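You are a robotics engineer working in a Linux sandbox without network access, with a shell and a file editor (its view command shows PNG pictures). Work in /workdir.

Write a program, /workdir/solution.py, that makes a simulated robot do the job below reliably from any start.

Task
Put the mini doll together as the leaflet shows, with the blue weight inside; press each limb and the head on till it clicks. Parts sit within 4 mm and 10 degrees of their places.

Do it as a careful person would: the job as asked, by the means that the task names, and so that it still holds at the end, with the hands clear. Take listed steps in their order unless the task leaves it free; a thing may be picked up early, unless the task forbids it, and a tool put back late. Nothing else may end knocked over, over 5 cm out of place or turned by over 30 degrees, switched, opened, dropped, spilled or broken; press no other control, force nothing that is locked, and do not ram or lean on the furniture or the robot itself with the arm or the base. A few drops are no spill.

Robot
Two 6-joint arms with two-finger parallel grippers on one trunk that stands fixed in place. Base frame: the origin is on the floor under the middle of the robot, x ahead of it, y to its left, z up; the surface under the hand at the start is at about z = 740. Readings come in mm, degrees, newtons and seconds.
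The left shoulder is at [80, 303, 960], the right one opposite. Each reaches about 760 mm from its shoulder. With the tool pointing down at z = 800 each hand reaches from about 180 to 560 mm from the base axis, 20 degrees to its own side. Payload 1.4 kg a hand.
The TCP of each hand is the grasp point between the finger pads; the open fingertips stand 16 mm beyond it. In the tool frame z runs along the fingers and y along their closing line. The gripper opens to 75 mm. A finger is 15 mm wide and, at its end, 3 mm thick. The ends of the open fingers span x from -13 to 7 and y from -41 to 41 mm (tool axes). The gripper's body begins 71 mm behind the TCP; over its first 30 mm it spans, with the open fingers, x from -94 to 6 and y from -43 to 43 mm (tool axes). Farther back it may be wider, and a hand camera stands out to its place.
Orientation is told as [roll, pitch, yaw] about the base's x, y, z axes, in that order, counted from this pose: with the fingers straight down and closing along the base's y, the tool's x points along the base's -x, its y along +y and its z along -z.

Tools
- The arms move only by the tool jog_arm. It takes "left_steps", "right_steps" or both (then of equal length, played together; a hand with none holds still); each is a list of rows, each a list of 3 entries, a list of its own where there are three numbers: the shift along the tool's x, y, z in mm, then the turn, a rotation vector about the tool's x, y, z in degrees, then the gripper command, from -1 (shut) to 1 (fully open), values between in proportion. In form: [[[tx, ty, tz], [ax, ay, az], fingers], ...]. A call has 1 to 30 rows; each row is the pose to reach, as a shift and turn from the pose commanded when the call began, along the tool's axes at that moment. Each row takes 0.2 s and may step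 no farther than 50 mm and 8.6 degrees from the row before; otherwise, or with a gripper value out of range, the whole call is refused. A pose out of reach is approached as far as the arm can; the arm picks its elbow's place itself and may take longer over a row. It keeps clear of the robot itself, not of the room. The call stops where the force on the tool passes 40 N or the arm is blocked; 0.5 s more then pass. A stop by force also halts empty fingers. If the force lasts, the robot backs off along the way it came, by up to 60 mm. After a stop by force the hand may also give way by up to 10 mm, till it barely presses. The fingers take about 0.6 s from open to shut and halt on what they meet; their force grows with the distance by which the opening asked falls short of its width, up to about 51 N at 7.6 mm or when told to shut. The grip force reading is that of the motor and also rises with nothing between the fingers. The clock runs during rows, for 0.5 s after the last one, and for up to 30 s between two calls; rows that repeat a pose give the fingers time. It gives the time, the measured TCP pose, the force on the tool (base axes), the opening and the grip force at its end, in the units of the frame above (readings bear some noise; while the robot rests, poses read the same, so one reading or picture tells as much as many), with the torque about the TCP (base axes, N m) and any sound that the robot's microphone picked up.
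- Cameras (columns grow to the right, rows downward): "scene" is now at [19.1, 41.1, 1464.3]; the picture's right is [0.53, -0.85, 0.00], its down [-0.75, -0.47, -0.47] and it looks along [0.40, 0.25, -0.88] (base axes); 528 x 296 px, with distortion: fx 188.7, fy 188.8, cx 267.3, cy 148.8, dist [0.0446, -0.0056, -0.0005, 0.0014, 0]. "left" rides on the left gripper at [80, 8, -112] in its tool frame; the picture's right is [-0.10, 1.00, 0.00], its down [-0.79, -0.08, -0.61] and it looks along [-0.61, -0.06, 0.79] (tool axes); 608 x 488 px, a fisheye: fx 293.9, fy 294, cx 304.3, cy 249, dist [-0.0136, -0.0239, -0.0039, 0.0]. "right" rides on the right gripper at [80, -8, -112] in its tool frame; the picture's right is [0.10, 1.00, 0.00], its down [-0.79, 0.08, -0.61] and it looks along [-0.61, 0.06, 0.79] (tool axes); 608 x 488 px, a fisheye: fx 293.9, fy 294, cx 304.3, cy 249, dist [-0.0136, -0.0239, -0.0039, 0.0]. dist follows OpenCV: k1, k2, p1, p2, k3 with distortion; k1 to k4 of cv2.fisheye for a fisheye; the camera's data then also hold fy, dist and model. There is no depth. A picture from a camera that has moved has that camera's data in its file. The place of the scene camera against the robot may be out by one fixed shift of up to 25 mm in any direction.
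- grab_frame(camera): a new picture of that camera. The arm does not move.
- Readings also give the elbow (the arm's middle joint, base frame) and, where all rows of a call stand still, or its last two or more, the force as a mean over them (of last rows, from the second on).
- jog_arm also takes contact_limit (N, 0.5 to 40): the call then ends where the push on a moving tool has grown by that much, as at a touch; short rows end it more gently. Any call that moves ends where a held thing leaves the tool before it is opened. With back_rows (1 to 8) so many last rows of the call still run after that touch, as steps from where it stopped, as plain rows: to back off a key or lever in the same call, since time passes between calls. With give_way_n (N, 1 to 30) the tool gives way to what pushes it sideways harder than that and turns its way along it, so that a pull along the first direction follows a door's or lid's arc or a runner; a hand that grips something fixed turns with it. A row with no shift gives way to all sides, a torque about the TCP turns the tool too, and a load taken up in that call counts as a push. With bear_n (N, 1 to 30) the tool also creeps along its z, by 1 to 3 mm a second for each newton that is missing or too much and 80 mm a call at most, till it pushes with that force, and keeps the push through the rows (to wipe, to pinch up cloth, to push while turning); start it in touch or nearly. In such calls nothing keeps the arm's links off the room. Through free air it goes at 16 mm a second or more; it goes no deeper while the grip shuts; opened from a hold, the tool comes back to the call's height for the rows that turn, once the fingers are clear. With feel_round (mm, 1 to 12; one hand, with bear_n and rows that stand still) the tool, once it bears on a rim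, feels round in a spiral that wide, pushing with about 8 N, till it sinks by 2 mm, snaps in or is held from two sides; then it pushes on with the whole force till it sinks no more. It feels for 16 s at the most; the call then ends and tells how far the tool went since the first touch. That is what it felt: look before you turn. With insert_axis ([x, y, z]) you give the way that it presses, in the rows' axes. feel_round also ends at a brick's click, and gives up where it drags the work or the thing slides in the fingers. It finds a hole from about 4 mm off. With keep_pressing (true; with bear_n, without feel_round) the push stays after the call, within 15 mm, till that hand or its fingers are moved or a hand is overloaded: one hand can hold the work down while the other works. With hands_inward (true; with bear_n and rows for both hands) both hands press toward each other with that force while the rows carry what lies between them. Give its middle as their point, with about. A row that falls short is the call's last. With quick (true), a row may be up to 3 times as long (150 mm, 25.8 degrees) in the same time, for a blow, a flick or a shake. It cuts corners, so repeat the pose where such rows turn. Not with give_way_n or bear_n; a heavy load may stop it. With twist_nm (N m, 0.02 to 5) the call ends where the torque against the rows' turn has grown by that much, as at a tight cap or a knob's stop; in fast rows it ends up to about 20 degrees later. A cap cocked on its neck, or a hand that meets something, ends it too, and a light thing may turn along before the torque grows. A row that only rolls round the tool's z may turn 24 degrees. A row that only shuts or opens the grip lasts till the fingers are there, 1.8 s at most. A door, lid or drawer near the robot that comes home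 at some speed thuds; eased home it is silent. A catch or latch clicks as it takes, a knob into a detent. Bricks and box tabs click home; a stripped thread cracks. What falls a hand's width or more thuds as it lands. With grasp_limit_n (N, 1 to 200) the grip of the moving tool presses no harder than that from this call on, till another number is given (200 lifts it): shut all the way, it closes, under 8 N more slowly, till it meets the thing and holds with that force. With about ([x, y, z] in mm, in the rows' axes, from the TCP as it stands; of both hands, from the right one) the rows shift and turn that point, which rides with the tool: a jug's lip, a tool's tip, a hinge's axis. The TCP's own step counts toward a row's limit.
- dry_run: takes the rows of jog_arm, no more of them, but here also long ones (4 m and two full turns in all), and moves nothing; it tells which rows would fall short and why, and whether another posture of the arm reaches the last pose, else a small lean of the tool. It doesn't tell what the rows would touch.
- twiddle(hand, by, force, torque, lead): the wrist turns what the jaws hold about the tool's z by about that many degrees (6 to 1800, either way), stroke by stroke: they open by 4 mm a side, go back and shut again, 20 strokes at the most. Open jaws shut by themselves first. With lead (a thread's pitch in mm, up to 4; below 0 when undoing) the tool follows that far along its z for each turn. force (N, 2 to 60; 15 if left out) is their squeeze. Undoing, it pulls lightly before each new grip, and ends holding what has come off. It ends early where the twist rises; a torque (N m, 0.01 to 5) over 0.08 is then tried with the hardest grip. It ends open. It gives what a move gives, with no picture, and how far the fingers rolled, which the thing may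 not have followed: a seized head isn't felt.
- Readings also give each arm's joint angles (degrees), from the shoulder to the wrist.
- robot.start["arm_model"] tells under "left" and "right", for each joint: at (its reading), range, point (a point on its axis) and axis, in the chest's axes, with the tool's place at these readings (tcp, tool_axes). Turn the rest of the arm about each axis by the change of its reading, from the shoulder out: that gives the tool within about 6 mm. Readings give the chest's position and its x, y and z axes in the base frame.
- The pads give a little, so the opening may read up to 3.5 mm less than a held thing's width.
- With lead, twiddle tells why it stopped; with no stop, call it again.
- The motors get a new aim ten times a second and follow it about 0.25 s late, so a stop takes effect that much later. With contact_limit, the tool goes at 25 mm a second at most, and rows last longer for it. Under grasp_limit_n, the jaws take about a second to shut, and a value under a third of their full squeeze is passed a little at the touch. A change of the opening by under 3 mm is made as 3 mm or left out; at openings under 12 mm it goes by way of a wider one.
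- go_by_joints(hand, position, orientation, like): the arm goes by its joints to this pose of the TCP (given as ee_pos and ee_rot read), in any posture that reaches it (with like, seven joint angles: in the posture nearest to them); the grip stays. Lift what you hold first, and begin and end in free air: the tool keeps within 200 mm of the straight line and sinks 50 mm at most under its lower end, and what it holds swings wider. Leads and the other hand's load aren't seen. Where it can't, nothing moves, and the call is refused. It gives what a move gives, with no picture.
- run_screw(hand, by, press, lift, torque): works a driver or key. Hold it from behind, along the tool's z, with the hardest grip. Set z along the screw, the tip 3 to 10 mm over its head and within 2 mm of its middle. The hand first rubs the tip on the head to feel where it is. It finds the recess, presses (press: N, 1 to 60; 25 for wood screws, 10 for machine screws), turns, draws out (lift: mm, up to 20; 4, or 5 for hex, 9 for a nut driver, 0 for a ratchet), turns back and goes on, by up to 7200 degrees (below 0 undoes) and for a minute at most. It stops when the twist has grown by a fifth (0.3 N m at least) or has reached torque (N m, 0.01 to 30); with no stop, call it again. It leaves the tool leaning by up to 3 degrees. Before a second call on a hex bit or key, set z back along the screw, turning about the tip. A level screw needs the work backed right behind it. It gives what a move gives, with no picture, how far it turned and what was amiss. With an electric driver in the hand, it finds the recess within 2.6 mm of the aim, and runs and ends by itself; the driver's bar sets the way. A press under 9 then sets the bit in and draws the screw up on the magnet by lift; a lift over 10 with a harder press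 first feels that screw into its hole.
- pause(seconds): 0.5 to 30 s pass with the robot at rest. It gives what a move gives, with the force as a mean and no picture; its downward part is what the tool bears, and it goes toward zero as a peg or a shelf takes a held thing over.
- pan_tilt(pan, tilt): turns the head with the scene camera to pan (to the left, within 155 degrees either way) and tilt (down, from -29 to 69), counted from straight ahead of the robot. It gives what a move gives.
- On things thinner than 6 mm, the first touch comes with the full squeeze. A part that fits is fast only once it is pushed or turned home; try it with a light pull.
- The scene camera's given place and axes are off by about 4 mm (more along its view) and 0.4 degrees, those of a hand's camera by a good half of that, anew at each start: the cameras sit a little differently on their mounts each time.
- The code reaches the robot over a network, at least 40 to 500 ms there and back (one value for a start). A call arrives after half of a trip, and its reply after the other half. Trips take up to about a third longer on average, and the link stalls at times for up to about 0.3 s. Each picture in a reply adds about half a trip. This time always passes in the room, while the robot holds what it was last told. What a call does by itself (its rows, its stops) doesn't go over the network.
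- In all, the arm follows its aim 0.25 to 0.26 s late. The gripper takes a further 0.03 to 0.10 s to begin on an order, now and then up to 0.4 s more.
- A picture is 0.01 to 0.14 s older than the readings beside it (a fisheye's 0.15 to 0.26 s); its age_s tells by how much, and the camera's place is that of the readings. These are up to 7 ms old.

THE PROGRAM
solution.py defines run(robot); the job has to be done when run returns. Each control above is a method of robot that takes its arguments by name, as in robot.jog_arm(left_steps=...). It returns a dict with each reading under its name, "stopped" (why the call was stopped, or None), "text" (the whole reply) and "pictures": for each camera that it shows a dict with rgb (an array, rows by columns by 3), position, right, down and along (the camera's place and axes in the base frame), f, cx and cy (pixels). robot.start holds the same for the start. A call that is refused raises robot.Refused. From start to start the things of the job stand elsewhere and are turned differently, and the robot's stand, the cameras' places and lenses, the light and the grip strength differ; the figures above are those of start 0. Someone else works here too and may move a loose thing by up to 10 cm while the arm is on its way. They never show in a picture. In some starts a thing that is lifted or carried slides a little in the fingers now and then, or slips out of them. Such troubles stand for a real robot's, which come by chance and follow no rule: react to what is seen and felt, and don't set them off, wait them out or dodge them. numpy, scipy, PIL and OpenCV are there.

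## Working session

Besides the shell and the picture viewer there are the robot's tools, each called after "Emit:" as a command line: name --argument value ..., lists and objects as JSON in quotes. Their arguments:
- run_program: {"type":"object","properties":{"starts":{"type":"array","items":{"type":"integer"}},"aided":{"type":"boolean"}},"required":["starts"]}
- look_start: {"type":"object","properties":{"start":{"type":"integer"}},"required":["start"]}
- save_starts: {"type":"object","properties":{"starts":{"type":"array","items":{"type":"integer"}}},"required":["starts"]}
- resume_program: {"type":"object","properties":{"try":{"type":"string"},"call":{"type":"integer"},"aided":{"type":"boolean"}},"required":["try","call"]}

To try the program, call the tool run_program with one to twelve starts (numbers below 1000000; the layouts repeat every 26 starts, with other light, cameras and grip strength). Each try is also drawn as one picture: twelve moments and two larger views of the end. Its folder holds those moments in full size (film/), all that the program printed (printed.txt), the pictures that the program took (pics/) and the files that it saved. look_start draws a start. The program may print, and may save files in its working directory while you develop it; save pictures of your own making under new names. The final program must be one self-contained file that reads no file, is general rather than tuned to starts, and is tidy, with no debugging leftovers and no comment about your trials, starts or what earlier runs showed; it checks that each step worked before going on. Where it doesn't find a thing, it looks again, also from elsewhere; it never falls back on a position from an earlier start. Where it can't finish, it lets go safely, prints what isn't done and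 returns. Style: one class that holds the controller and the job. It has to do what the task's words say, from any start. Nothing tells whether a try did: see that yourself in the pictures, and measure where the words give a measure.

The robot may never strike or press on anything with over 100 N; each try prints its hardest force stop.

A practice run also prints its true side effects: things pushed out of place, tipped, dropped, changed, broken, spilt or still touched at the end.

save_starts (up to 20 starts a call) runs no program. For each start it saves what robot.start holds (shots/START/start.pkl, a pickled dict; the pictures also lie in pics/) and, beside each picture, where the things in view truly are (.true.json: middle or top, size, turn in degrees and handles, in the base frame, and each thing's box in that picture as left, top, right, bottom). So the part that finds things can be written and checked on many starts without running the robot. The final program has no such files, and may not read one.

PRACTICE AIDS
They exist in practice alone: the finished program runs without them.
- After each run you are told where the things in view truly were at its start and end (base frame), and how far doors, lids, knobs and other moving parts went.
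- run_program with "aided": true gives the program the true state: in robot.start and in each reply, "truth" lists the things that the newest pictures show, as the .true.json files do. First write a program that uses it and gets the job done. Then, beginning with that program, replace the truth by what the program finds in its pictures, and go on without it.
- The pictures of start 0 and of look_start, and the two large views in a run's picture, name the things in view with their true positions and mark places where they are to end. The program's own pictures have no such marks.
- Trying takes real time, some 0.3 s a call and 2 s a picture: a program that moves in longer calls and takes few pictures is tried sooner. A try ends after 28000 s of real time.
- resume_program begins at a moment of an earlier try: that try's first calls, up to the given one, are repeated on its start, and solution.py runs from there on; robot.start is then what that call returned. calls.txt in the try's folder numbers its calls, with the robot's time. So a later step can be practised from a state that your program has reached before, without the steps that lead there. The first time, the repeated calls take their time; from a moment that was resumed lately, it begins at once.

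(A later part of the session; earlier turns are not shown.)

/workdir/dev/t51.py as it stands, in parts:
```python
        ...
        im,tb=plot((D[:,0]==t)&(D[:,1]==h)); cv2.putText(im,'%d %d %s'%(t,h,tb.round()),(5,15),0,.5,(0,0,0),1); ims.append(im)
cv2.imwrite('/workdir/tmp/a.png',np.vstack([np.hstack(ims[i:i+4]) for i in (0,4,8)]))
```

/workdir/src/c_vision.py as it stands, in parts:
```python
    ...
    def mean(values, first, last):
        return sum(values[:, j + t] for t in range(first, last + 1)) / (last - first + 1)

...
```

```bash
cd /workdir; cat src/m_plan.py; cat src/x_soo.py; head -5 tmp/tries.txt
```

```text
    # --------------------------------------------------------------- planning

    def loose(self):
        return [part for part in self.known() if part.parent not in self.parts and part is not self.torso]

    def carried(self):
        return next((part for part in self.parts if part.parent in self.hands), None)

    def move_cost(self, part):
        """Moving a part costs the more, the more often that was tried for the job at hand."""
        return MOVE_COST.get(part.kind, 1.0) + 0.3 * len(self.family(part)[2:]) + 1.2 * part.moves

    def bother(self, blocked):
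        """What it costs to clear these parts away."""
        return blocked @ [self.move_cost(self.root(part)) for part in self.parts]

    def gone_by(self, job):
        """The parts that no longer lie about when the job is done."""
        earlier = {other.kind for other in self.jobs if other.rank < job.rank}
        return [part for part in self.loose() if part.kind in earlier or part.kind == job.kind != "leg"]

    def swept(self, job, sites, absent):
        """For poses of the doll: which parts lie where this job's part has to pass."""
        return self.gaps(moved_balls(sites, job.sweep), absent)[1] < 6

    def rate_sites(self, sites):
        """For poses of the doll: what the remaining jobs cost there, and the tool poses that they need."""
        doll = self.family(self.torso)
        total, in_way = np.zeros(len(sites)), np.zeros((len(sites), len(self.parts)), bool)
        legs, lanes, rows, due = [], [], np.arange(len(sites)), 5
        for job in self.jobs:
            absent, ways = doll + self.gone_by(job), []
            for hand in self.hands:
                roles = [(hand, lane_of(job, job.samples), HOLDS[job.kind][0])]
                if job.holds is not None:
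                    roles.append((self.other(hand), job.sample_holds[None], OPEN))
                way = Record(cost=0, blocked=False, tools=[])
                for worker, tools, opening in roles:
                    tools = sites[:, None, None] @ tools
                    cost, blocked = self.assess(worker, tools, opening, absent=absent, margin=8)
                    cost, blocked = cost.max(1), blocked.any(1)
                    k = (cost + self.bother(blocked)).argmin(1)
                    way.cost, way.blocked = way.cost + cost[rows, k], way.blocked | blocked[rows, k]
                    way.tools.append(tools[rows, 0, k])
                ways.append(way)
            first = np.less(*(way.cost + self.bother(way.blocked) for way in ways))[:, None]
            cost = np.where(first[:, 0], ways[0].cost, ways[1].cost)
            blocked = np.where(first, ways[0].blocked, ways[1].blocked) | self.swept(job, sites, absent)
            lanes += [np.where(first[..., None], *tools) for tools in zip(*(way.tools for way in ways))]
            total += np.minimum(cost, 2.5)
            if job.rank == max(1, self.jobs[0].rank):
                due = np.minimum(due, cost)
            if job.kind == "leg":
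                legs.append(blocked[:, 3:5].sum(1))
                blocked[:, 3:5] = False
            in_way |= blocked
        if len(legs) == 2:
            total += MOVE_COST["leg"] * (np.minimum(*legs) > 1)
        return total + due + self.bother(in_way), np.stack(lanes, 1)

    def stations(self, part, poses, keep_free=None):
        """Cost of having the part lie at these poses; infinite off the bare table, or too near other things.

        What can roll is kept the farthest from the edges.
        """
        balls = moved_balls(poses, self.whole_model(part).balls)
        others = [moved_balls(self.where(p), p.model.balls) for p in self.known() if p not in self.family(part)]
        gap = ball_gaps(balls * (1, 1, 0, 1), np.vstack(others + [(0, 0, 0, 0)]) * (1, 1, 0, 1)).min(1)
        edge = (on_map(self.room.edge, balls) - balls[..., 3]).min(1)
        cost = 0.4 * np.clip(1 - gap / 50, 0, 1) + 0.4 * np.clip(1 - edge / 60, 0, 1)
        cost += 0.6 * np.clip(1 - edge / 130, 0, 1) * (part.kind in ROUND + ("head",))
        cost[(gap < 18) | (edge < 22)] = np.inf
        if keep_free is not None:
            k = np.flatnonzero(cost < np.inf)
            cost[k[ball_gaps(balls[k] * (1, 1, -1, 1), keep_free * (1, 1, -1, 1), True).min(1) < 16]] += 3
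        return cost

    def picks(self, part):
        """The ways to take the part where it lies: for each hand and grasp the cost and what is in the way."""
        if part.parent in self.hands:
            return Record(tools=inverse(part.pose)[None], firm=np.array([part.firm]),
                          cost=np.array([[0 if hand is part.parent else np.inf] for hand in self.hands]),
                          blocked=np.zeros((2, 1, len(self.parts)), bool))
        handle = self.head if self.head.parent is part else part
        grasps = grasps_of(handle.kind, handle.model, self.where(handle))
        grasps.tools = self.within(handle, part) @ grasps.tools
        rated = [self.assess(hand, self.where(part) @ grasps.tools, HOLDS[part.kind][0], self.family(part))
                 for hand in self.hands]
        cost, grasps.blocked = (np.array(x) for x in zip(*rated))
        grasps.cost = cost + grasps.cost
        return grasps

    def with_head_on(self, method, *arguments):
        """What the method gives as things will stand once the head is on."""
        before = self.head.pose, self.head.parent
        self.head.pose, self.head.parent = ON_NECK, self.torso
        try:
            return method(*arguments)
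        finally:
            self.head.pose, self.head.parent = before

    def uses(self, job, part, grasps):
        """The ways to bring the part to its seat: for each hand and grasp, the cost, the seat and what is in the way."""
        if part is self.soother and self.head.parent is not self.torso:
            return self.with_head_on(self.uses, job, part, grasps)
        doll, site = self.family(self.torso), self.where(self.torso)
        tools = shift(job.out * (RELEASE if part is self.weight else 0)) @ job.seats @ grasps.tools[:, None]
        liking = 0.5 * ((tilt_of(tools) - job.tilts[1]) / 24) ** 2 + 0.5 * tools[..., 2, 1] ** 2
        fit = grasps.firm[:, None] & (tilt_of(tools) > job.tilts[0])
        absent = [part] + self.gone_by(job)
        result = Record(cost=[], blocked=[], seat=[])
        for hand in self.hands:
            cost, blocked = np.full(fit.shape, np.inf), np.zeros(fit.shape + (len(self.parts),), bool)
            rated = self.assess(hand, site @ lane_of(job, tools[fit]), HOLDS[job.kind][0], doll, absent, 6)
            cost[fit] = rated[0].max(0) + liking[fit]
            blocked[fit] = rated[1].any(0) | self.swept(job, site, doll + absent)
            if job.holds is not None:
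                holding, in_way = self.assess(self.other(hand), site @ job.holds, OPEN, doll, absent, 6)
                k = (holding + self.bother(in_way)).argmin()
                cost, blocked = cost + holding[k], blocked | in_way[k]
            rows, seat = np.arange(len(cost)), (cost + self.bother(blocked)).argmin(1)
            for column, values in zip(vars(result).values(), (cost[rows, seat], blocked[rows, seat], seat)):
                column.append(values)
        return Record(**{name: np.array(column) for name, column in vars(result).items()})

    def best_grasps(self, cost, count):
        """Hands and indices of the cheapest grasps, shuffled a little for variety."""
        order = np.argsort(cost + 0.5 * self.random.random(cost.shape), None)[:count]
        return [(self.hands[h], k) for h, k in zip(*np.unravel_index(order, cost.shape)) if cost[h, k] < np.inf]

    def reachable(self, part, poses, grasps, cost, count):
        """For poses of the part: the least cost of one of these grasps there, and its number among those given back."""
        choices = self.best_grasps(cost, count)
        table = np.full((len(poses), max(len(choices), 1)), np.inf)
        for column, (hand, k) in enumerate(choices):
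            there, blocked = self.assess(hand, poses @ grasps[k], HOLDS[part.kind][0], absent=self.family(part))
            table[:, column] = cost[hand.index, k] + there + (100 if part.parent else 2) * self.bother(blocked)
        return table.min(1), table.argmin(1), choices

    def move(self, part, poses, cost, worth=np.inf):
        """Moves the part to the best of these poses that one grasp allows, or first clears the way for that.

        Does nothing, and tells so, where that would cost more than it is worth.
        """
        grasps, order = self.picks(part), np.argsort(cost)[:min(900, (cost < np.inf).sum())]
        if (grasps.cost == np.inf).all():
            return worth == np.inf and self.setbacks > 2 and self.fetch(part)
        if not len(order):
            return False
        poses, cost, rest = poses[order], cost[order], way_of(part.model, poses[order[0]])
        landings, awkward = landings_of(part.kind, self.whole_model(part).hull, grasps.tools, rest)
        if not part.parent:
            awkward[awkward >= HAPHAZARD] = np.inf
        awkward = awkward + grasps.cost + 2 * self.bother(grasps.blocked)
        carry, column, choices = self.reachable(part, poses, landings, awkward, 70)
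        total = cost + carry + norm(poses[:, :3, 3] - self.where(part)[:3, 3]) / 1500
        if not (total < worth).any():
            return worth == np.inf and not part.parent and self.move_by_stage(part, rest)
        hand, k = choices[column[total.argmin()]]
        station = poses[total.argmin()] @ landings[k] @ inverse(grasps.tools[k])
        lanes = np.array([self.where(part), station]) @ grasps.tools[k]
        in_way = self.assess(hand, lanes, HOLDS[part.kind][0], absent=self.family(part))[1].any(0)
        if in_way.any() and not part.parent:
            balls = moved_balls(lanes, hand_balls(OPEN)).reshape(-1, 4)
            self.clear_away(self.parts[in_way.argmax()], np.vstack([balls, moved_balls(station, part.model.balls)]))
        else:
            part.firm, part.moves = grasps.firm[k], part.moves + 1
            self.setbacks += part.moves > 4
            self.pick(hand, part, grasps.tools[k])
            self.put_down(hand, part, station)
        return True

    def fetch(self, part):
        """Draws a part nearer that no grasp reaches; a hand that lies on its side reaches farther."""
        balls, family = moved_balls(self.where(part), self.whole_model(part).balls), self.family(part)
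        tops = balls[:, None, None, :3] + (balls[:, None, None, 3:] + 12) * UP
        tools = tool_pose(tops, np.array([50, 56, 62])[:, None], np.arange(-90, 91, 10))
        tools = (tools[..., None, :, :] @ turn(2, (90, -90)) @ shift(-2, 0, 0)).reshape(-1, 4, 4)
        lanes = np.array([tools, shift(-45 * unit(tools[:, :3, 2] * (1 - UP))) @ tools])
        cost = np.array([self.assess(hand, raised(lanes, -3), 0, absent=family)[0].sum(0) for hand in self.hands])
        blocked = np.array([(self.gaps(self.body(hand, raised(lanes, -25), 0), family)[1] < 7).any(0)
                            for hand in self.hands])
        cost += 2 * self.bother(blocked) + norm(tools[:, :3, 3] - balls[:, :3].mean(0)) / 40 - tools[:, 2, 2]
        cost[:, ball_gaps(moved_balls(tools, hand_balls(0)), balls).min(1) < 0] = np.inf
        for hand, k in self.best_grasps(cost, 1):
            self.setbacks += 1
            if blocked[hand.index, k].any():
                self.clear_away(self.parts[blocked[hand.index, k].argmax()], self.body(hand, lanes[:, k], 0).reshape(-1, 4))
            else:
                self.drag(hand, part, lanes[:, k])
        return (cost < np.inf).any()

    def move_by_stage(self, part, rest):
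        """Moves a fallen part to where it can be taken so as to lay it in this way.

        No grasp rolls a leg over, so it is stood on its socket in between.
        """
        lying = way_of(part.model, self.where(part))
        if lying[2, :3] @ rest[2, :3] > 0.95:
            return False
        if part.kind == "leg" and max(lying[2, 0], rest[2, 0]) < 0.7:
            lying = turn(1, -90)
        grasps = grasps_of(part.kind, part.model, raised(lying, TABLE))
        awkward = landings_of(part.kind, self.whole_model(part).hull, grasps.tools, rest)[1]
        awkward = np.where(awkward < HAPHAZARD, awkward + grasps.cost, np.inf)
        poses, cost = self.places(part, lying, 2500)
        later = self.reachable(part, poses, grasps.tools, np.array([awkward] * 2), 24)[0]
        return self.move(part, poses, cost + np.minimum(later, 6 + norm(poses[:, :2, 3] - (420, 0)) / 200))

    def places(self, part, way, count, keep_free=None):
        """Poses within reach, drawn by chance, at which the part could lie in this way; and their costs."""
        cells = MAP[(self.room.edge > 30) & (MAP[..., 0] < 680) & (np.abs(MAP[..., 1]) < 480)]
        cells = cells[self.random.integers(len(cells), size=count)] + self.random.uniform(-5, 5, (count, 3)) * (1, 1, 0)
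        if part is self.torso and lies_as_usual(part.kind, way):
            for name, side in SIDE.items():
                cells = cells[joint_margin(backward(name, tool_pose(cells + 100 * UP, 50, -20 * side))) > 0]
        poses = shift(cells) @ turn(2, self.random.uniform(0, 360, len(cells))) @ way
        cost = self.stations(part, poses, keep_free)
        return poses[cost < np.inf], cost[cost < np.inf]

    def restage(self, part, keep_free=None, weight=1.0):
        """Lays the part where it can be taken as its job needs, or at least nearer to that."""
        poses, cost = self.places(part, REST[part.kind], 2500, keep_free)
        grasps = grasps_of(part.kind, part.model, raised(REST[part.kind], TABLE))
        uses = np.min([self.uses(job, part, grasps).cost for job in self.jobs if job.kind == part.kind], 0)
        later = self.reachable(part, poses, grasps.tools, uses - min(uses.min(), 9), 8)[0]
        middling = norm(poses[:, :2, 3] - (420, 0)) / 200
        if not self.move(part, poses, cost + np.minimum(weight * later, weight * 2 + middling + part.moves)):
            raise Setback("no way to move the %s" % part.kind)

    def clear_away(self, part, keep_free):
        """Moves a part out of these balls, and out of the way of the jobs to come."""
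        self.depth += 1
        part = self.root(part)
        if self.depth > 4:
            raise Setback("the %s is in the way" % part.kind)
        if part is self.torso:
            return self.place_doll(np.inf, keep_free)
        site = self.where(self.torso) if self.site is None else self.site
        lanes = moved_balls(self.rate_sites(site[None])[1][0], hand_balls(OPEN)[::2]).reshape(-1, 4)
        self.restage(part, np.vstack([keep_free, lanes, moved_balls(site, self.footprint())]), 0.5)

    def footprint(self, rank=np.inf):
        """Balls of the doll in the torso's frame, with all that is put on it before the jobs of this rank are over."""
        return np.vstack([self.whole_model(self.torso).balls] + [job.sweep for job in self.jobs if job.rank <= rank])

    def hems_in(self, sites, part):
        """For poses of the doll: whether it keeps the hands from this part when its turn has come."""
        doll = self.footprint(min(job.rank for job in self.jobs if job.kind == part.kind) - (part.kind not in LIMBS))
        grasps, blocked = self.picks(part), norm(sites[:, :3, 3] - self.where(part)[:3, 3]) < 280
        for _, k in self.best_grasps(grasps.cost, 25):
            tools = inverse(sites[blocked]) @ self.where(part) @ grasps.tools[k]
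            balls = moved_balls(tools, hand_balls(HOLDS[part.kind][0]))
            blocked[blocked] = ball_gaps(balls, doll, True).min(1) < 8
        return blocked

    def rate_doll(self, sites):
        feet = moved_balls(sites, self.footprint())
        edge = (on_map(self.room.edge, feet) - feet[..., 3]).min(1)
        hemmed = sum(self.hems_in(sites, part) for part in self.loose())
        return self.rate_sites(sites)[0] + np.clip((5 - edge) / 10, 0, 5) + 1.2 * hemmed

    def place_doll(self, worth, keep_free=None):
        """Moves the doll to where the remaining jobs cost least, if that is less than it is worth."""
        sites, cost = (x[:1500] for x in self.places(self.torso, REST["torso"], 7000, keep_free))
        cost += self.rate_doll(sites)
        self.site = sites[cost.argmin()]
        by_stages = cost.min() + self.move_cost(self.torso) + 0.1 * cost + 0.5
        moved = self.move(self.torso, sites, np.minimum(cost, by_stages), worth)
        self.site = None
        if not moved and worth == np.inf:
            raise Setback("no way to move the doll")
        return moved

    def options(self, job, part, direct):
        """The best way to do the job with this part, as it lies or after laying it elsewhere."""
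        grasps = self.picks(part) if direct else grasps_of(part.kind, part.model, raised(REST[part.kind], TABLE))
        uses = self.uses(job, part, grasps)
        blocked = uses.blocked | (grasps.blocked if direct else False)
        cost = uses.cost + self.bother(blocked) + (grasps.cost if direct else self.move_cost(part) + 0.7)
        cost += 0.2 * self.setbacks * self.random.random(cost.shape)
        h, k = np.unravel_index(cost.argmin(), cost.shape)
        return Record(cost=cost[h, k], job=job, part=part, hand=self.hands[h], direct=direct, grasp=grasps.tools[k],
                      seat=job.seats[uses.seat[h, k]], blocked=blocked[h, k],
                      ready=direct and cost[h, k] < np.inf and not blocked[h, k].any())

    def cheapest(self, rank):
        """The best plan for a job of this rank; its cost is infinite where the doll has to be moved first."""
        plans = [self.options(job, part, direct) for job in self.jobs for part in self.loose() for direct in (True, False)
                 if job.rank == rank and job.kind == part.kind and self.carried() in (None, part)
                 and lies_as_usual("torso", self.where(self.torso))]
        return min(plans, key=lambda plan: plan.cost, default=Record(cost=np.inf, ready=False))

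    def prepare(self):
        """The next job with its part, hand, grasp and seat; or None after a move that makes one easier.

        The doll is easier to move and to get past without its head, so the way for the soother is made before.
        """
        self.depth, load, site = 0, self.carried(), self.where(self.torso)
        self.refresh_map()
        best = self.cheapest(self.jobs[0].rank)
        if best.ready and best.part is self.head and not load and self.soother in self.loose():
            later = self.with_head_on(self.cheapest, best.job.rank + 1)
            if not later.ready and self.soother.moves + self.torso.moves + self.setbacks < 3:
                best = later
        if load not in (None, self.torso) and not (best.ready and self.setbacks < 3):
            self.restage(load)
        elif best.cost == np.inf:
            self.place_doll(np.inf)
        elif not load and (best.cost > 3 or not self.done) and self.place_doll(
                self.rate_doll(site[None])[0] + max(best.cost - 4, 0) - self.move_cost(self.torso)):
            pass
        elif best.blocked.any():
            lanes = np.array([site @ best.seat] + [self.where(best.part)] * best.direct) @ best.grasp
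            self.clear_away(self.parts[best.blocked.argmax()], moved_balls(lanes, hand_balls(OPEN)).reshape(-1, 4))
        elif not best.direct:
            self.restage(best.part)
        else:
            return best
        return None


class Soo(Trial):
    def look(s, hand, *w, **k): return DollMaker.look(s, hand, *w, **k)
    def snapshot(s, hand): return DollMaker.snapshot(s, hand)
    def true(s):
        t = [t for t in s.robot.truth if 'soother' in t['name']]
        return (np.array(t[0]['centre']), t[0].get('tilt')) if t else (np.zeros(3), -1)
    def run(s):
        s.survey(); p = s.soother; t0 = time.time(); n = 0
        while n < 54 and time.time() - t0 < 1500:
            try:
                if p.pose is None: s.search(p)
                p.last_seen = None
                if not lies_as_usual('soother', s.where(p)): s.say('TIPPED'); s.restage(p); continue
                g = s.picks(p); tilt = tilt_of(s.where(p) @ g.tools); want = (-24, -16, -32)[n // 6 % 3]
                cost = g.cost + 50 * g.blocked.any(-1) + 20 * ~g.firm + 3 * np.abs(tilt - want) / 8
                hand, k = s.best_grasps(cost, 1)[0]
                if cost.min() > 8 or on_map(s.room.edge, s.where(p)[None, :3, 3])[0] < 50: s.jobs = s.jobs[-1:]; s.restage(p); continue
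                s.park(s.other(hand)); hand.asked = 32; s.travel(hand, raised(s.where(p) @ g.tools[k], 50)); s.find_in_place(hand, p)
                for _ in range(6):
                    n += 1; squeeze = (3, 3, 8)[n % 3]
                    level = unit((s.where(p) @ g.tools[k])[:3, 0] * (1, 1, 0)); off = s.random.uniform(-3, 3) * level + s.random.uniform(-3, 3) * UP
                    goal = shift(off) @ s.where(p) @ g.tools[k]
                    s.slide(hand, raised(goal, 14), goal, step=4); s.look(hand, p); s.settle(hand, shift(off) @ s.where(p) @ g.tools[k]); s.look(hand, p)
                    T = s.where(hand); knob = apply(inverse(T) @ s.where(p), (0, 0, 11)); a = s.true()[0]
                    s.set_grip(hand, 0, squeeze); w = hand.opening; s.loosen(p, 2, 1); s.look(hand, p); b, tl = s.true()
                    s.say('TRY', 'sq', squeeze, 'tilt %.0f' % tilt_of(T), 'knob', knob, 'open %.1f' % w, 'moved', np.array([level @ (b - a), T[:3, 1] @ (b - a), (b - a)[2]]), 'tip', tl)
                    if w < 3 or norm(b - a) > 6: cv2.imwrite('dbg/miss%d.png' % s.robot.n, hand.view.rgb[..., ::-1])
                    s.set_grip(hand, 32); s.slide(hand, raised(s.where(hand), 22), step=6); s.loosen(p, (3, 3, 0.1), 0.1) if w > 3 else s.loosen(p, (10, 10, 0.1), 0.1); s.find_in_place(hand, p)
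                s.withdraw(hand)
            except Setback as e:
                print('Setback:', e); s.recover()
        print('end')


Trial = Soo
#88 TRY sq 3 tilt -24 knob [-1.6   0.52 11.86] open 11.2 moved [-0.5  -0.87  0.  ] tip 0
#99 TRY sq 8 tilt -24 knob [ 1.28 -0.54  8.13] open 19.5 moved [ 2.23 -0.13  0.  ] tip 0
#111 TRY sq 3 tilt -24 knob [-1.46  0.47 12.25] open 11.2 moved [ 0.37 -1.37  0.  ] tip 0
#122 TRY sq 3 tilt -24 knob [-1.28  0.86  9.57] open 11.2 moved [ 5.33 -0.76  0.  ] tip 1
#132 TRY sq 8 tilt -24 knob [ 2.74  0.6  13.61] open 10.7 moved [-0.14 -2.23  0.  ] tip 0
```

```bash
cd /workdir; cat > tmp/an.py <<'E'
import re,numpy as np
rows=[]
for l in open('tmp/tries.txt'):
    m=re.findall(r'-?\d+\.?\d*(?:e-?\d+)?',l.replace('#',''))
    if len(m)>=11: rows.append([float(x) for x in m[:11]])
r=np.array(rows)
n,sq,tilt,kx,ky,kz,op,ah,side,dz,tip=r.T
# start ids
sid=np.cumsum(np.r_[0,np.diff(n)<0])
t=np.radians(tilt)
# height of a tool point: up in tool coords = (-sin t, 0, -cos t)
def h(x,z): return 11+(-np.sin(t))*(x-kx)-np.cos(t)*(z-kz)
low=np.minimum(h(7,16),h(-8,16))
low2=np.minimum(h(7,16),h(-13,16))
for s in np.unique(sid):
    k=sid==s
    print('start',s,k.sum(),'shield',(op[k]>13).sum(),'miss',(op[k]<3).sum())
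for lo in range(-2,10):
    k=(low>=lo)&(low<lo+1)
    if k.any(): print(lo,k.sum(),'shield',(op[k]>13).sum(),'miss',(op[k]<3).sum(),'ahead>3',(ah[k]>3).sum(),'mean ahead %.1f'%ah[k].mean(), 'tip',(np.abs(tip[k])>5).sum())
for tl in (-32,-24,-16):
    k=np.abs(tilt-tl)<4
    print(tl,k.sum(),'shield',(op[k]>13).sum(),'miss',(op[k]<3).sum(),'ahead>3',(ah[k]>3).sum(), 'mean low %.1f'%low[k].mean())
print(np.c_[sid,r,low][op<3].round(1))
import matplotlib; matplotlib.use('Agg'); import matplotlib.pyplot as p
f,a=p.subplots(1,2,figsize=(14,6))
a[0].scatter(low,op,c=sid,cmap='tab10'); a[0].set_xlabel('lowest corner'); a[0].set_ylabel('opening')
a[1].scatter(low,ah,c=op,cmap='jet'); a[1].set_xlabel('lowest corner'); a[1].set_ylabel('ahead')
p.savefig('tmp/a.png',dpi=80)
E
python3 tmp/an.py; ls runs/071_*/dbg | head -40
```

```text
start 0 54 shield 29 miss 0
start 1 54 shield 22 miss 2
start 2 54 shield 22 miss 0
start 3 36 shield 9 miss 3
-1 7 shield 2 miss 1 ahead>3 2 mean ahead 4.2 tip 0
0 21 shield 13 miss 0 ahead>3 2 mean ahead 1.1 tip 0
1 35 shield 21 miss 2 ahead>3 6 mean ahead 2.0 tip 1
2 35 shield 14 miss 0 ahead>3 3 mean ahead 1.3 tip 1
3 39 shield 17 miss 1 ahead>3 4 mean ahead 0.9 tip 0
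4 33 shield 8 miss 1 ahead>3 4 mean ahead 1.3 tip 0
5 20 shield 6 miss 0 ahead>3 0 mean ahead 0.1 tip 0
6 6 shield 1 miss 0 ahead>3 0 mean ahead 0.2 tip 0
7 2 shield 0 miss 0 ahead>3 0 mean ahead -0.4 tip 0
-32 66 shield 35 miss 2 ahead>3 8 mean low 2.2
-24 60 shield 22 miss 3 ahead>3 9 mean low 2.8
-16 71 shield 24 miss 0 ahead>3 4 mean low 3.9
[[ 1.00e+00  5.70e+01  8.00e+00 -2.40e+01 -1.00e-01  3.00e-01  1.24e+01
   0.00e+00  1.43e+01 -7.00e-01  0.00e+00  0.00e+00  4.50e+00]
 [ 1.00e+00  1.95e+02  3.00e+00 -3.20e+01 -6.00e-01 -2.00e-01  8.90e+00
   0.00e+00  1.70e+01  1.20e+00  0.00e+00  0.00e+00  1.00e+00]
 [ 3.00e+00  1.52e+02  8.00e+00 -2.50e+01  8.60e+00  9.50e+00  1.57e+01
   0.00e+00  4.50e+00 -9.00e+00  0.00e+00  0.00e+00  3.70e+00]
 [ 3.00e+00  1.75e+02  3.00e+00 -2.60e+01  2.90e+00  8.00e-01  8.60e+00
   0.00e+00  1.65e+01  6.00e-01  0.00e+00  0.00e+00 -5.00e-01]
 [ 3.00e+00  5.36e+02  8.00e+00 -3.10e+01  2.10e+00 -1.60e+00  1.05e+01
   0.00e+00  1.53e+01  1.00e-01  0.00e+00  0.00e+00  1.10e+00]]
runs/071_start222/dbg:
follow.txt
log.txt
miss431.png

runs/071_start224/dbg:
follow.txt
log.txt
miss195.png
miss57.png
miss783.png

runs/071_start226/dbg:
follow.txt
log.txt

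runs/071_start234/dbg:
follow.txt
log.txt
miss121.png
miss152.png
miss175.png
miss297.png
miss536.png
miss89.pngTraceback (most recent call last):
  File "/workdir/tmp/an.py", line 25, in <module>
    import matplotlib; matplotlib.use('Agg'); import matplotlib.pyplot as p
    ^^^^^^^^^^^^^^^^^
ModuleNotFoundError: No module named 'matplotlib'
```

View /workdir/tmp/a.png

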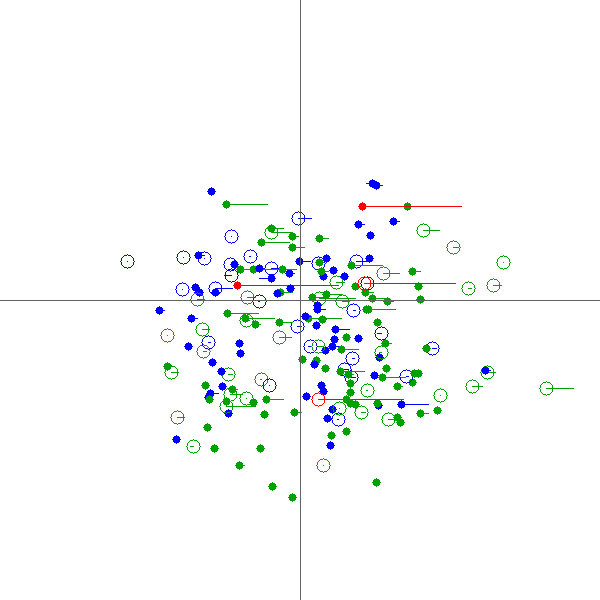

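```bash
cd /workdir; cat src/c_vision.py; sed -n 150,180p src/b_models.py; cat src/x_sab.py; cat dev/ed.py
```

```text
# -------------------------------------------------------------------- vision

FOCAL = 294.0      # misfits are counted in pixels of a hand camera
GRID = 56          # a patch is compared with a part on so many cells squared
GRIPPER = np.s_[395:470, 270:340]     # where a hand camera sees its own gripper's body
CELLS = np.stack(np.divmod(np.arange(GRID * GRID), GRID), 1)


def soft(x):
    return 1 / (1 + np.exp(-np.clip(x, -30, 30)))


def table_colour(rgb):
    """Median colour of the green table top, or None where too little of it shows.

    Whatever the camera's cast, it is the least red of the large things, and greener than the gripper's grey body.
    """
    small, grey = cv2.blur(rgb, (5, 5))[::3, ::3].astype(float), rgb[GRIPPER].mean((0, 1))
    small = small[(small[..., 1] > 50) & (small[..., 2] * grey[1] < small[..., 1] * grey[2])]
    hues = small / small[:, 1:2]
    green = hues[:, 0] < 0.93 * grey[0] / grey[1]
    if green.sum() < 500:
        return None
    green &= hues[:, 0] < 1.09 * np.sort(hues[:, 0])[499]
    return np.median(hues[green], 0) * np.median(small[green, 1])


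def camera_pose(picture):
    z = unit(picture["along"])
    x = unit(np.cross(picture["down"], z))
    pose = shift(picture["position"])
    pose[:3, :3] = np.c_[x, np.cross(z, x), z]
    return pose


def make_view(picture, table):
    """Lens data and, for each colour of the parts, how much each pixel looks like it."""
    view = Record(focal=np.array([picture["f"], picture["fy"]]), centre=np.array([picture["cx"], picture["cy"]]),
                  lens=[*picture["dist"][3::-1], 1], rgb=picture["rgb"])
    image = (picture["rgb"] * (np.array([0.84, 1, 0.84]) * table[1] / table)).astype(np.float32)
    r, g, b = cv2.split(image)
    view.tone = cv2.merge([0.12 * (r + g + b), r - g, 0.5 * (g - b)])
    r, g, b = cv2.split(cv2.GaussianBlur(image, (0, 0), 0.7))
    red, blue = np.log((r + 4) / (g + 4)), np.log((b + 4) / (g + 4))
    burnt = cv2.GaussianBlur(picture["rgb"], (0, 0), 1) > 248     # such channels are truly brighter than they read
    blue[burnt[..., 1]] = -0.03
    red = np.where(burnt[..., 0], np.maximum(red, 0.02 + np.maximum(blue, 0)), red)
    light = (r + g + b) / np.float32(2.68 * table[1])
    skin = np.maximum(soft((red - 0.27) / 0.04) * soft((-blue - 0.14) / 0.05),
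                      soft((red - 0.4 * blue - 0.19) / 0.04) * soft((1 - light) / 0.1) * soft((-blue - 0.05) / 0.05))
    grey = soft((0.2 - red) / 0.04) * soft((red + 0.095) / 0.02) * soft((blue + 0.28) / 0.05)
    view.like = {
        SKIN: skin, HAIR: skin,
        WHITE: grey * soft((light - 0.45) / 0.08) * soft((0.12 - blue) / 0.04),
        BLUE: soft((blue - 0.5 * red - 0.07) / 0.025) * soft((blue + 0.03) / 0.025),
        TEAL: soft((0.6 * blue - red - 0.2) / 0.03) * soft((0.08 - blue) / 0.03),
        HOLE: np.clip(0.3 - 0.9 * np.log(light + 0.02), 0, 3) * soft((red - 0.1) / 0.05)}
    view.green = (soft((-red - 0.06) / 0.025) * soft((-blue - 0.04) / 0.03) * soft((red + 0.36) / 0.03)
                  * soft((light - 0.13) / 0.03))
    view.ground = np.maximum(view.green, soft((red - 0.05) / 0.015) * soft((blue - 0.01) / 0.02))
    shade = np.log(image[..., 0] + 10)
    view.rough = np.minimum(np.abs(shade - cv2.medianBlur(shade, 3)), 0.08)
    view.dark = grey * soft((0.62 - light) / 0.06)
    view.black = grey * soft((0.42 - light) / 0.05)
    return view


def project(view, p):
    """Pixels of points in the camera frame."""
    r = norm(p[..., :2])[..., None] + 1e-9
    t = np.arctan2(r, p[..., 2:])
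    return view.centre + view.focal * p[..., :2] / r * np.where(t < 1.45, t * np.polyval(view.lens, t * t), 9)


def rays_of(view, uv):
    """Unit rays in the camera frame through these pixels."""
    xy = (uv - view.centre) / view.focal
    t = r = norm(xy)[..., None] + 1e-9
    for _ in range(6):
        t = r / np.polyval(view.lens, t * t)
    return np.concatenate([xy / r * np.sin(t), np.cos(t)], -1)


def in_picture(view, uv, border=1):
    inside = ((uv > border) & (uv < np.array(view.green.shape[::-1]) - 1 - border)).all(-1)
    return inside & (norm(uv - view.centre) < 301 - border)


def sample(image, uv):
    if uv.ndim == 2:
        return sample(image, uv[:, None])[:, 0]
    uv = uv.astype(np.float32)
    return cv2.remap(image, uv[..., 0], uv[..., 1], cv2.INTER_LINEAR)


def cast_on_model(model, pose, rays):
    """Distance and colour of what the camera's rays first hit of a part."""
    eye, rays = inverse(pose)[:3, 3], rays @ pose[:3, :3]
    distance, colour = np.full(len(rays), np.inf), np.zeros(len(rays), np.uint8)
    middle = rays @ (model.middle - eye)
    near = np.flatnonzero(norm(model.middle - eye) ** 2 - middle ** 2 < model.radius ** 2)
    if len(near):
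        t = middle[near, None] + np.arange(-model.radius, model.radius, 1.2)
        index = ((eye - model.corner + t[..., None] * rays[near, None]) / VOXEL).astype(int)
        index = np.clip(index, 0, np.array(model.voxels.shape) - 1)
        hits = model.voxels[index[..., 0], index[..., 1], index[..., 2]] * (t > 0)
        first = np.arange(len(near)), (hits > 0).argmax(1)
        colour[near] = hits[first]
        distance[near] = np.where(hits[first] > 0, t[first], np.inf)
    return distance, colour


def cast_on_hulls(hulls, rays):
    """Distance at which the camera's rays first enter one of these convex bodies."""
    distance = np.full(len(rays), np.inf)
    for planes in hulls:
        slope = rays @ planes[:, :3].T + 1e-12
        t = -planes[:, 3] / slope
        enter, leave = np.where(slope < 0, t, -np.inf).max(1), np.where(slope > 0, t, np.inf).min(1)
        distance = np.where((enter < leave) & (enter > 0), np.minimum(distance, enter), distance)
    return distance


def doubled(point, outward, length, colour):
    """Which outline points have another edge just outside them, closer than the voxels can tell."""
    sight, depth = unit(point), norm(point)[:, None]
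    out, along = (depth * way @ sight.T for way in (outward, np.cross(outward, sight)))
    return ((out > 0.15) & (out < 1.6) & (np.abs(along) < 0.6 * length) & (outward @ outward.T > 0.8)
            & (colour[:, None] == colour)).any(1)


def outline(view, model, pose, around):
    """The points of a part's outline and markings that should show at this pose."""
    sight = model.point - inverse(pose)[:3, 3]
    facing1, facing2 = (sight * model.normal1).sum(1), (sight * model.normal2).sum(1)
    marking = (model.colour1 != model.colour2) & (facing1 < 0) & (facing2 < 0)
    k = np.flatnonzero(((facing1 * facing2 < 0) | marking) & (model.length > 0.15))
    facing1, facing2, marking, sight = facing1[k], facing2[k], marking[k], unit(sight[k])
    colour1, colour2, across = model.colour1[k], model.colour2[k], model.across[k]

    tangent = unit(np.cross(across, model.normal1[k] + model.normal2[k]))
    sideways = np.cross(tangent, sight)
    sideways *= np.sign((sideways * across).sum(1) * np.where((colour1 == WHITE) | (colour2 == HOLE), -1, 1))[:, None]
    outward = np.abs(facing2)[:, None] * model.normal1[k] + np.abs(facing1)[:, None] * model.normal2[k]
    outward = unit(np.where(marking[:, None], sideways, outward))
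    hole = (colour1 == HOLE) | (colour2 == HOLE)
    colour = np.where(marking, np.where(hole, HOLE, SKIN), np.where(facing1 < 0, colour1, colour2))
    length = model.length[k] * np.abs((tangent * np.cross(outward, sight)).sum(1))

    point, outward = apply(pose, model.point[k]), outward @ pose[:3, :3].T
    depth, rays = norm(point), unit(point + 1.3 * outward)
    distance, behind = np.full(len(k), np.inf), np.zeros(len(k), int)
    for other, place in [(model, pose)] + around.parts + [(m, pose @ p) for m, p in around.riders]:
        d, c = cast_on_model(other, place, rays)
        behind, distance = np.where(d < distance, c, behind), np.minimum(distance, d)
    alike = (behind == colour) | (np.isin(behind, (SKIN, HAIR, HOLE)) & np.isin(colour, (SKIN, HAIR)))
    swap = (colour == WHITE) & (behind == SKIN)
    colour, behind = np.where(swap, SKIN, colour), np.where(swap, WHITE, behind)
    outward[swap] *= -1
    frontal = -np.maximum(facing1, facing2) / depth > 0.25
    shows = np.where(marking, (distance > depth - 5) & ((behind == WHITE) | hole) & frontal,
                     (distance > depth - 1.5) & ~alike)
    shows &= (cast_on_hulls(around.hulls, rays) > depth) & in_picture(view, project(view, point), 6)
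    shows[shows] = ~doubled(point[shows], outward[shows], length[shows], colour[shows])
    shows &= colour != DULL
    by_hand = cast_on_hulls([planes - [0, 0, 0, 5] for planes in around.hulls], rays[shows]) < depth[shows] + 8
    return Record(local=model.point[k][shows], point=point[shows], outward=outward[shows], colour=colour[shows],
                  behind=behind[shows], length=np.minimum(length * FOCAL / depth, 4)[shows], by_hand=by_hand)


def find_edges(view, line, reach):
    """Seeks the edge within so many pixels of each outline point; notes its plane and how sure it is."""
    sight = unit(line.point)
    steps = np.arange(-reach - 5, reach + 5.01, 0.5)
    uv = project(view, sight[:, None] + steps[:, None] * line.outward[:, None] / FOCAL)
    like = np.zeros(uv.shape[:2], np.float32)
    for colour in np.unique(line.colour):
        like[line.colour == colour] = sample(view.like[colour], uv[line.colour == colour])
    tone, inside = sample(view.tone, uv), in_picture(view, uv)
    rows, j = np.arange(len(sight)), np.arange(8, len(steps) - 8)

    def mean(values, first, last):
        return sum(values[:, j + t] for t in range(first, last + 1)) / (last - first + 1)

    change = mean(tone, -4, -2) - mean(tone, 2, 4)
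    within = mean(like, -6, -3)
    score = np.maximum(np.clip(within - mean(like, 3, 6), 0, 1) * norm(change) / (norm(change) + 10),
                       np.clip(within, 0, 1) * 0.5 * soft((norm(change) - 9) / 2)) * inside[:, j - 8] * inside[:, j + 8]
    best = (score * np.exp(-0.5 * (steps[j] / (reach + 1)) ** 2)).argmax(1)
    slope = np.einsum("ijk,ik->ij", tone[:, :-2] - tone[:, 2:], unit(change[rows, best]))
    window = j[best, None] + np.arange(-3, 4)
    window = window[rows, slope[rows[:, None], window - 1].argmax(1), None] + np.arange(-3, 4)
    slope = slope[rows[:, None], window - 1]
    slope = np.clip(slope - 0.4 * slope.max(1, keepdims=True), 0, None) + 1e-9
    line.offset = (slope * steps[window]).sum(1) / slope.sum(1)
    line.plane = line.outward - line.offset[:, None] / FOCAL * sight
    finger = np.where((line.behind == WHITE)[:, None], sample(view.black, uv), sample(view.dark, uv))
    line.clear = 1 - line.by_hand * mean(finger, 3, 8)[rows, best]
    line.sure = np.clip((score[rows, best] * line.clear - 0.15) / 0.3, 0, 1)


def fit_part(view, model, expected, spread, around, start=None, reaches=(8, 5, 3, 2, 2)):
    """Pose in the camera frame at which a part's outline lies on the picture's edges.

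    Twists are taken about the part's middle. Besides the pose, the result holds what
    the picture alone says there (information, gradient) and the share that matches.
    """
    pose = expected if start is None else start
    prior = np.linalg.inv(spread)
    anchor = apply(expected, model.middle)
    for reach in reaches:
        line = outline(view, model, pose, around)
        if len(line.point) < 8:
            return Record(pose=pose, match=0.0, shown=0.0, matched=0.0, oddness=0.0)
        find_edges(view, line, reach)
        scale = max(0.4, reach / 4)
        for power in (1, 1.5, 1.5, None):
            point, middle = apply(pose, line.local), apply(pose, model.middle)
            slope = FOCAL / norm(point)[:, None] * line.plane
            misfit = (slope * point).sum(1)
            slope = np.c_[slope, np.cross(point - middle, slope) * RAD]
            weight = line.sure * line.length / (1 + (misfit / scale) ** 2) ** (power or 1.5)
            weight /= 6 * scale ** 2 * (1 + (150 / norm(point)) ** 2)
            information, gradient = slope.T @ (slope * weight[:, None]), slope.T @ (weight * misfit)
            away = twist_about(anchor, pose @ inverse(expected))
            if power:
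                pose = about(middle, -np.linalg.solve(information + prior, gradient + prior @ away)) @ pose
    shown = (line.length * np.maximum(line.clear, 0.3)).sum()
    matched = (line.sure * line.length * np.exp(-misfit ** 2 / (2 + (120 / norm(point)) ** 2))).sum()
    return Record(pose=pose, information=information, gradient=gradient, shown=shown, matched=matched,
                  match=matched / (shown + 1e-9), oddness=away @ prior @ away)


def patches(view, colour, taken):
    """The free patches of a colour that the table mostly surrounds, each sampled on a grid about its centre."""
    labels = ndimage.label((view.like[colour] > 0.5) & ~taken)[0]
    whites = ndimage.label(ndimage.binary_opening((view.like[WHITE] > 0.5) & ~taken, np.ones((3, 3))))[0]
    for k in np.flatnonzero(np.bincount(labels.ravel())[1:] > (200 if colour == SKIN else 50)) + 1:
        own = labels == k
        away, size = cv2.distanceTransform((~own).astype(np.uint8), cv2.DIST_L2, 3), np.sqrt(own.sum())
        if view.ground[(away > 2) & (away < 6)].mean() < 0.4:
            continue
        white = np.isin(whites, np.setdiff1d(whites[away < 0.3 * size], whites[away > 0.8 * size]))
        own |= np.isin(labels, np.setdiff1d(labels[ndimage.binary_dilation(white, iterations=2)],
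                                            labels[away > 0.8 * size]))
        own = ndimage.binary_fill_holes(own | white) & ~white
        if own.sum() < 40:
            continue
        patch = Record(cell=size / 16, centre=np.argwhere(own).mean(0)[::-1])
        uv = patch.centre + patch.cell * (CELLS + 0.5 - GRID / 2)
        own, white, patch.rough = (sample(cv2.GaussianBlur(x.astype(np.float32), (0, 0), 0.5 * patch.cell), uv)
                                   for x in (own, white, view.rough))
        cover = np.minimum(3, 1 / (own + white + 1e-6))
        patch.own, patch.white, patch.inner = own * cover, white * cover, own > 0.98
        yield patch


def likeness(view, model, poses, patch):
    """How well the part at these poses looks like the patch, and how far in pixels it is off centre."""
    points = apply(poses, model.cloud)
    index = np.clip((project(view, points) - patch.centre) / patch.cell + GRID / 2, 0, GRID - 1).astype(int)
    facing = (points * (model.cloud_normal @ np.swapaxes(poses[:, :3, :3], 1, 2))).sum(2) < 0
    index = (index[..., 0] * GRID + index[..., 1]) * facing
    order, rows = np.argsort(-norm(points), 1), np.arange(len(poses))[:, None]
    drawn = np.zeros((len(poses), GRID * GRID), np.uint8)
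    drawn[rows, index[rows, order]] = model.cloud_colour[order]
    drawn[:, 0] = 0
    white = drawn == WHITE
    own = (drawn > 0) & ~white
    both = (drawn > 0) @ (patch.own + patch.white) + own @ patch.own + white @ patch.white
    score = both / ((drawn > 0).sum(1) + patch.own.sum() + patch.white.sum())
    if patch.inner.sum() > 20:
        rough, hair = patch.rough[patch.inner], drawn[:, patch.inner] == HAIR
        score += 0.04 * unit(hair - hair.mean(1, keepdims=True)) @ unit(rough - rough.mean())
    return score, patch.cell * (patch.own @ CELLS / patch.own.sum() - own @ CELLS / (own.sum(1)[:, None] + 1e-9))


def guess_poses(view, camera, model, ways, patch):
    """Poses in the camera frame at which a part that lies on the table in these ways covers the patch."""
    middles, uv = apply(ways, model.middle), np.tile(patch.centre, (len(ways), 1))
    for _ in range(2):
        rays = rays_of(view, uv) @ camera[:3, :3].T
        reach = (TABLE + middles[:, 2:] - camera[2, 3]) / np.minimum(rays[:, 2:], -0.1)
        poses = inverse(camera) @ shift(camera[:3, 3] + reach * rays - middles) @ ways
        score, miss = map(np.concatenate, zip(*(likeness(view, model, some, patch)
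                                                for some in np.array_split(poses, len(poses) // 40 + 1))))
        uv = uv + miss
    return poses, score


def identify(view, camera, model, ways, patch, around, tries):
    """The best fit of a part to the patch, if it lies in one of these ways."""
    poses, scores = guess_poses(view, camera, model, ways, patch)
    unusual = 0.02 * (ways[:, 2, :3] @ model.up < 0.9)
    best = Record(merit=0.0)
    for _ in range(tries):
        k = (scores - unusual).argmax()
        if scores[k] < 0.72:
            break
        middle, up, axis = apply(poses[k], model.middle), camera[2, :3], poses[k, :3, model.long]
        spread = np.diag([3.0] * 3 + [4.0] * 3) ** 2
        spread[:3, :3] += 0.06 ** 2 * np.outer(middle, middle)
        spread[3:, 3:] += 10 ** 2 * (np.outer(up, up) + np.outer(axis, axis) * (unusual[k] > 0))
        fit = fit_part(view, model, poses[k], spread, around, reaches=(6, 4, 3, 2))
        if tries > 1 and fit.match > 0.3:
            fit = fit_part(view, model, poses[k], spread, around, fit.pose, (5, 3, 2))
        fit.likeness = likeness(view, model, fit.pose[None], patch)[0][0]
        fit.merit = fit.likeness + 0.4 * (fit.match - 1) - 0.004 * fit.oddness - unusual[k]
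        best = fit if fit.merit > best.merit else best
        scores[(poses[:, :3, :3] * poses[k, :3, :3]).sum((1, 2)) > 2.7] = 0
    return best
    low, high = model.point.min(0), model.point.max(0)
    model.middle, model.corner = (low + high) / 2, low - 3
    model.radius = norm(model.point - model.middle).max() + 1
    model.voxels = np.zeros(np.ceil((high - low + 6) / VOXEL).astype(int), np.uint8)
    for piece in pieces:
        fill_voxels(model, *piece)
    model.balls = np.array(balls, float)
    solid = model.voxels > 0
    shell = np.random.default_rng(0).permutation(np.argwhere(solid & ~ndimage.binary_erosion(solid)))[:3500]
    model.cloud, model.cloud_colour = model.corner + VOXEL * (shell + 0.5), model.voxels[tuple(shell.T)]
    model.cloud_normal = -unit(np.stack(np.gradient(ndimage.gaussian_filter(solid * 1.0, 1.5)), -1)[tuple(shell.T)])
    model.hull = model.point[ConvexHull(model.point).vertices]
    model.colour = {BLUE: BLUE, TEAL: TEAL}.get(model.colour1[-1], SKIN)
    return model


def build_models():
    pegs = [(*apply(seat, (2, 0, 0)), 6) for seat in (*HIP.values(), *SHOULDER.values())]
    models = {
        "torso": build_model(torso_shape(), [(0, y, z, r) for y in (-4, 4) for z, r in
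                                             ((14, 25), (30, 26), (50, 24), (68, 22))] + [(0, 0, 85, 16)] + pegs),
        "leg": build_model(leg_shape(), [(6, 0, 0, 14), (21, 0, 0, 14), (36, 0, -1, 12), (49, 0, -3, 11),
                                         (61, 0, -4, 9), (73, 0, -4, 9), (74, 0, 11, 9)]),
        "head": build_model(head_shape(), [(1, 0, 36, 31), (0, 0, 8, 19), (16, 0, 20, 19)]),
        "weight": build_model(weight_shape(), [(0, 0, z, 11.5) for z in np.linspace(7, 74, 6)]),
        "soother": build_model(soother_shape(), [(0, 0, 2, 10), (0, 0, 10, 5.5)])}
    head = models["head"]
    head.cloud_colour[head.cloud @ [-0.62, 0, 0.78] < 24] = SKIN
    for name, s in SIDE.items():
        models[name + " arm"] = build_model(arm_shape(s), [
            (5, 0, 0, 11), (16, 0, 0, 11), (28, -3 * s, 0, 10.5), (32, -16 * s, 0, 9),


class Sab(Trial):
    """puts things wrong on purpose, then lets the program deal with it"""
    def claim(s):
        os.makedirs('/workdir/tmp/claim', exist_ok=True)
        for k in range(99):
            try: os.mkdir('/workdir/tmp/claim/%d' % k); return k
            except FileExistsError: pass
    def dump_part(s, part, turned, height):
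        """take the part, turn it in the air and let go"""
        g = s.picks(part); cost = g.cost + 50 * g.blocked.any(-1)
        middle = apply(s.where(part), s.whole_model(part).hull.mean(0)); hull = s.whole_model(part).hull
        for hand, k in s.best_grasps(cost, 200):
            tool = s.where(part) @ g.tools[k]
            for sign in (1, -1):
                P = about(middle, np.r_[0, 0, 0, sign * turned * tool[:3, 1]]) @ s.where(part)
                P = raised(P, TABLE + height - apply(P, hull)[:, 2].min())
                c, b = s.assess(hand, (P @ g.tools[k])[None], HOLDS[part.kind][0], absent=s.family(part))
                if c[0] < 3 and not b.any():
                    s.say('SABOTAGE', part.kind, turned * sign, height); s.pick(hand, part, g.tools[k])
                    s.travel(hand, raised(P @ inverse(part.pose), 25)); s.slide(hand, P @ inverse(part.pose), step=4)
                    s.set_grip(hand, HOLDS[part.kind][0]); s.forget(part); s.withdraw(hand); return True
        s.say('NO SABOTAGE')
    def step(s):
        if not hasattr(s, 'case'): s.case = CASES[s.claim() % len(CASES)]; s.todo = True; s.say('CASE', s.case)
        if s.todo and s.shots and not s.missing() and not s.unsure() and not s.carried() and len(s.done) >= s.case[1]:
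            if s.case[0] == 'letgo':
                g = s.picks(s.head); hand, k = s.best_grasps(g.cost + 50 * g.blocked.any(-1), 1)[0]; s.pick(hand, s.head, g.tools[k])
                s.todo = False; s.say('SABOTAGE let go'); s.let_go(s.head)
            else:
                s.dump_part(s.parts[s.case[0]], *s.case[2:]); s.todo = False
        else: super().step()


CASES = [(7, 0, 85, 4), (7, 0, 80, 10), (0, 3, 70, 4), (0, 5, 70, 4), (0, 6, 65, 4), ('letgo', 0), (7, 5, 85, 4), (0, 1, 70, 4)]
Trial = Sab
def sub(f,a,b,c=1):
    f='/workdir/src/'+f; s=open(f).read(); assert s.count(a)>=1,(f,a); assert c==0 or s.count(a)==c,(f,a,s.count(a)); open(f,'w').write(s.replace(a,b))
def cut(f,a,b,new):
    """replace from the start of a up to (not including) b"""
    f='/workdir/src/'+f; s=open(f).read(); i=s.index(a); j=s.index(b,i+1) if b else len(s); open(f,'w').write(s[:i]+new+s[j:])
```

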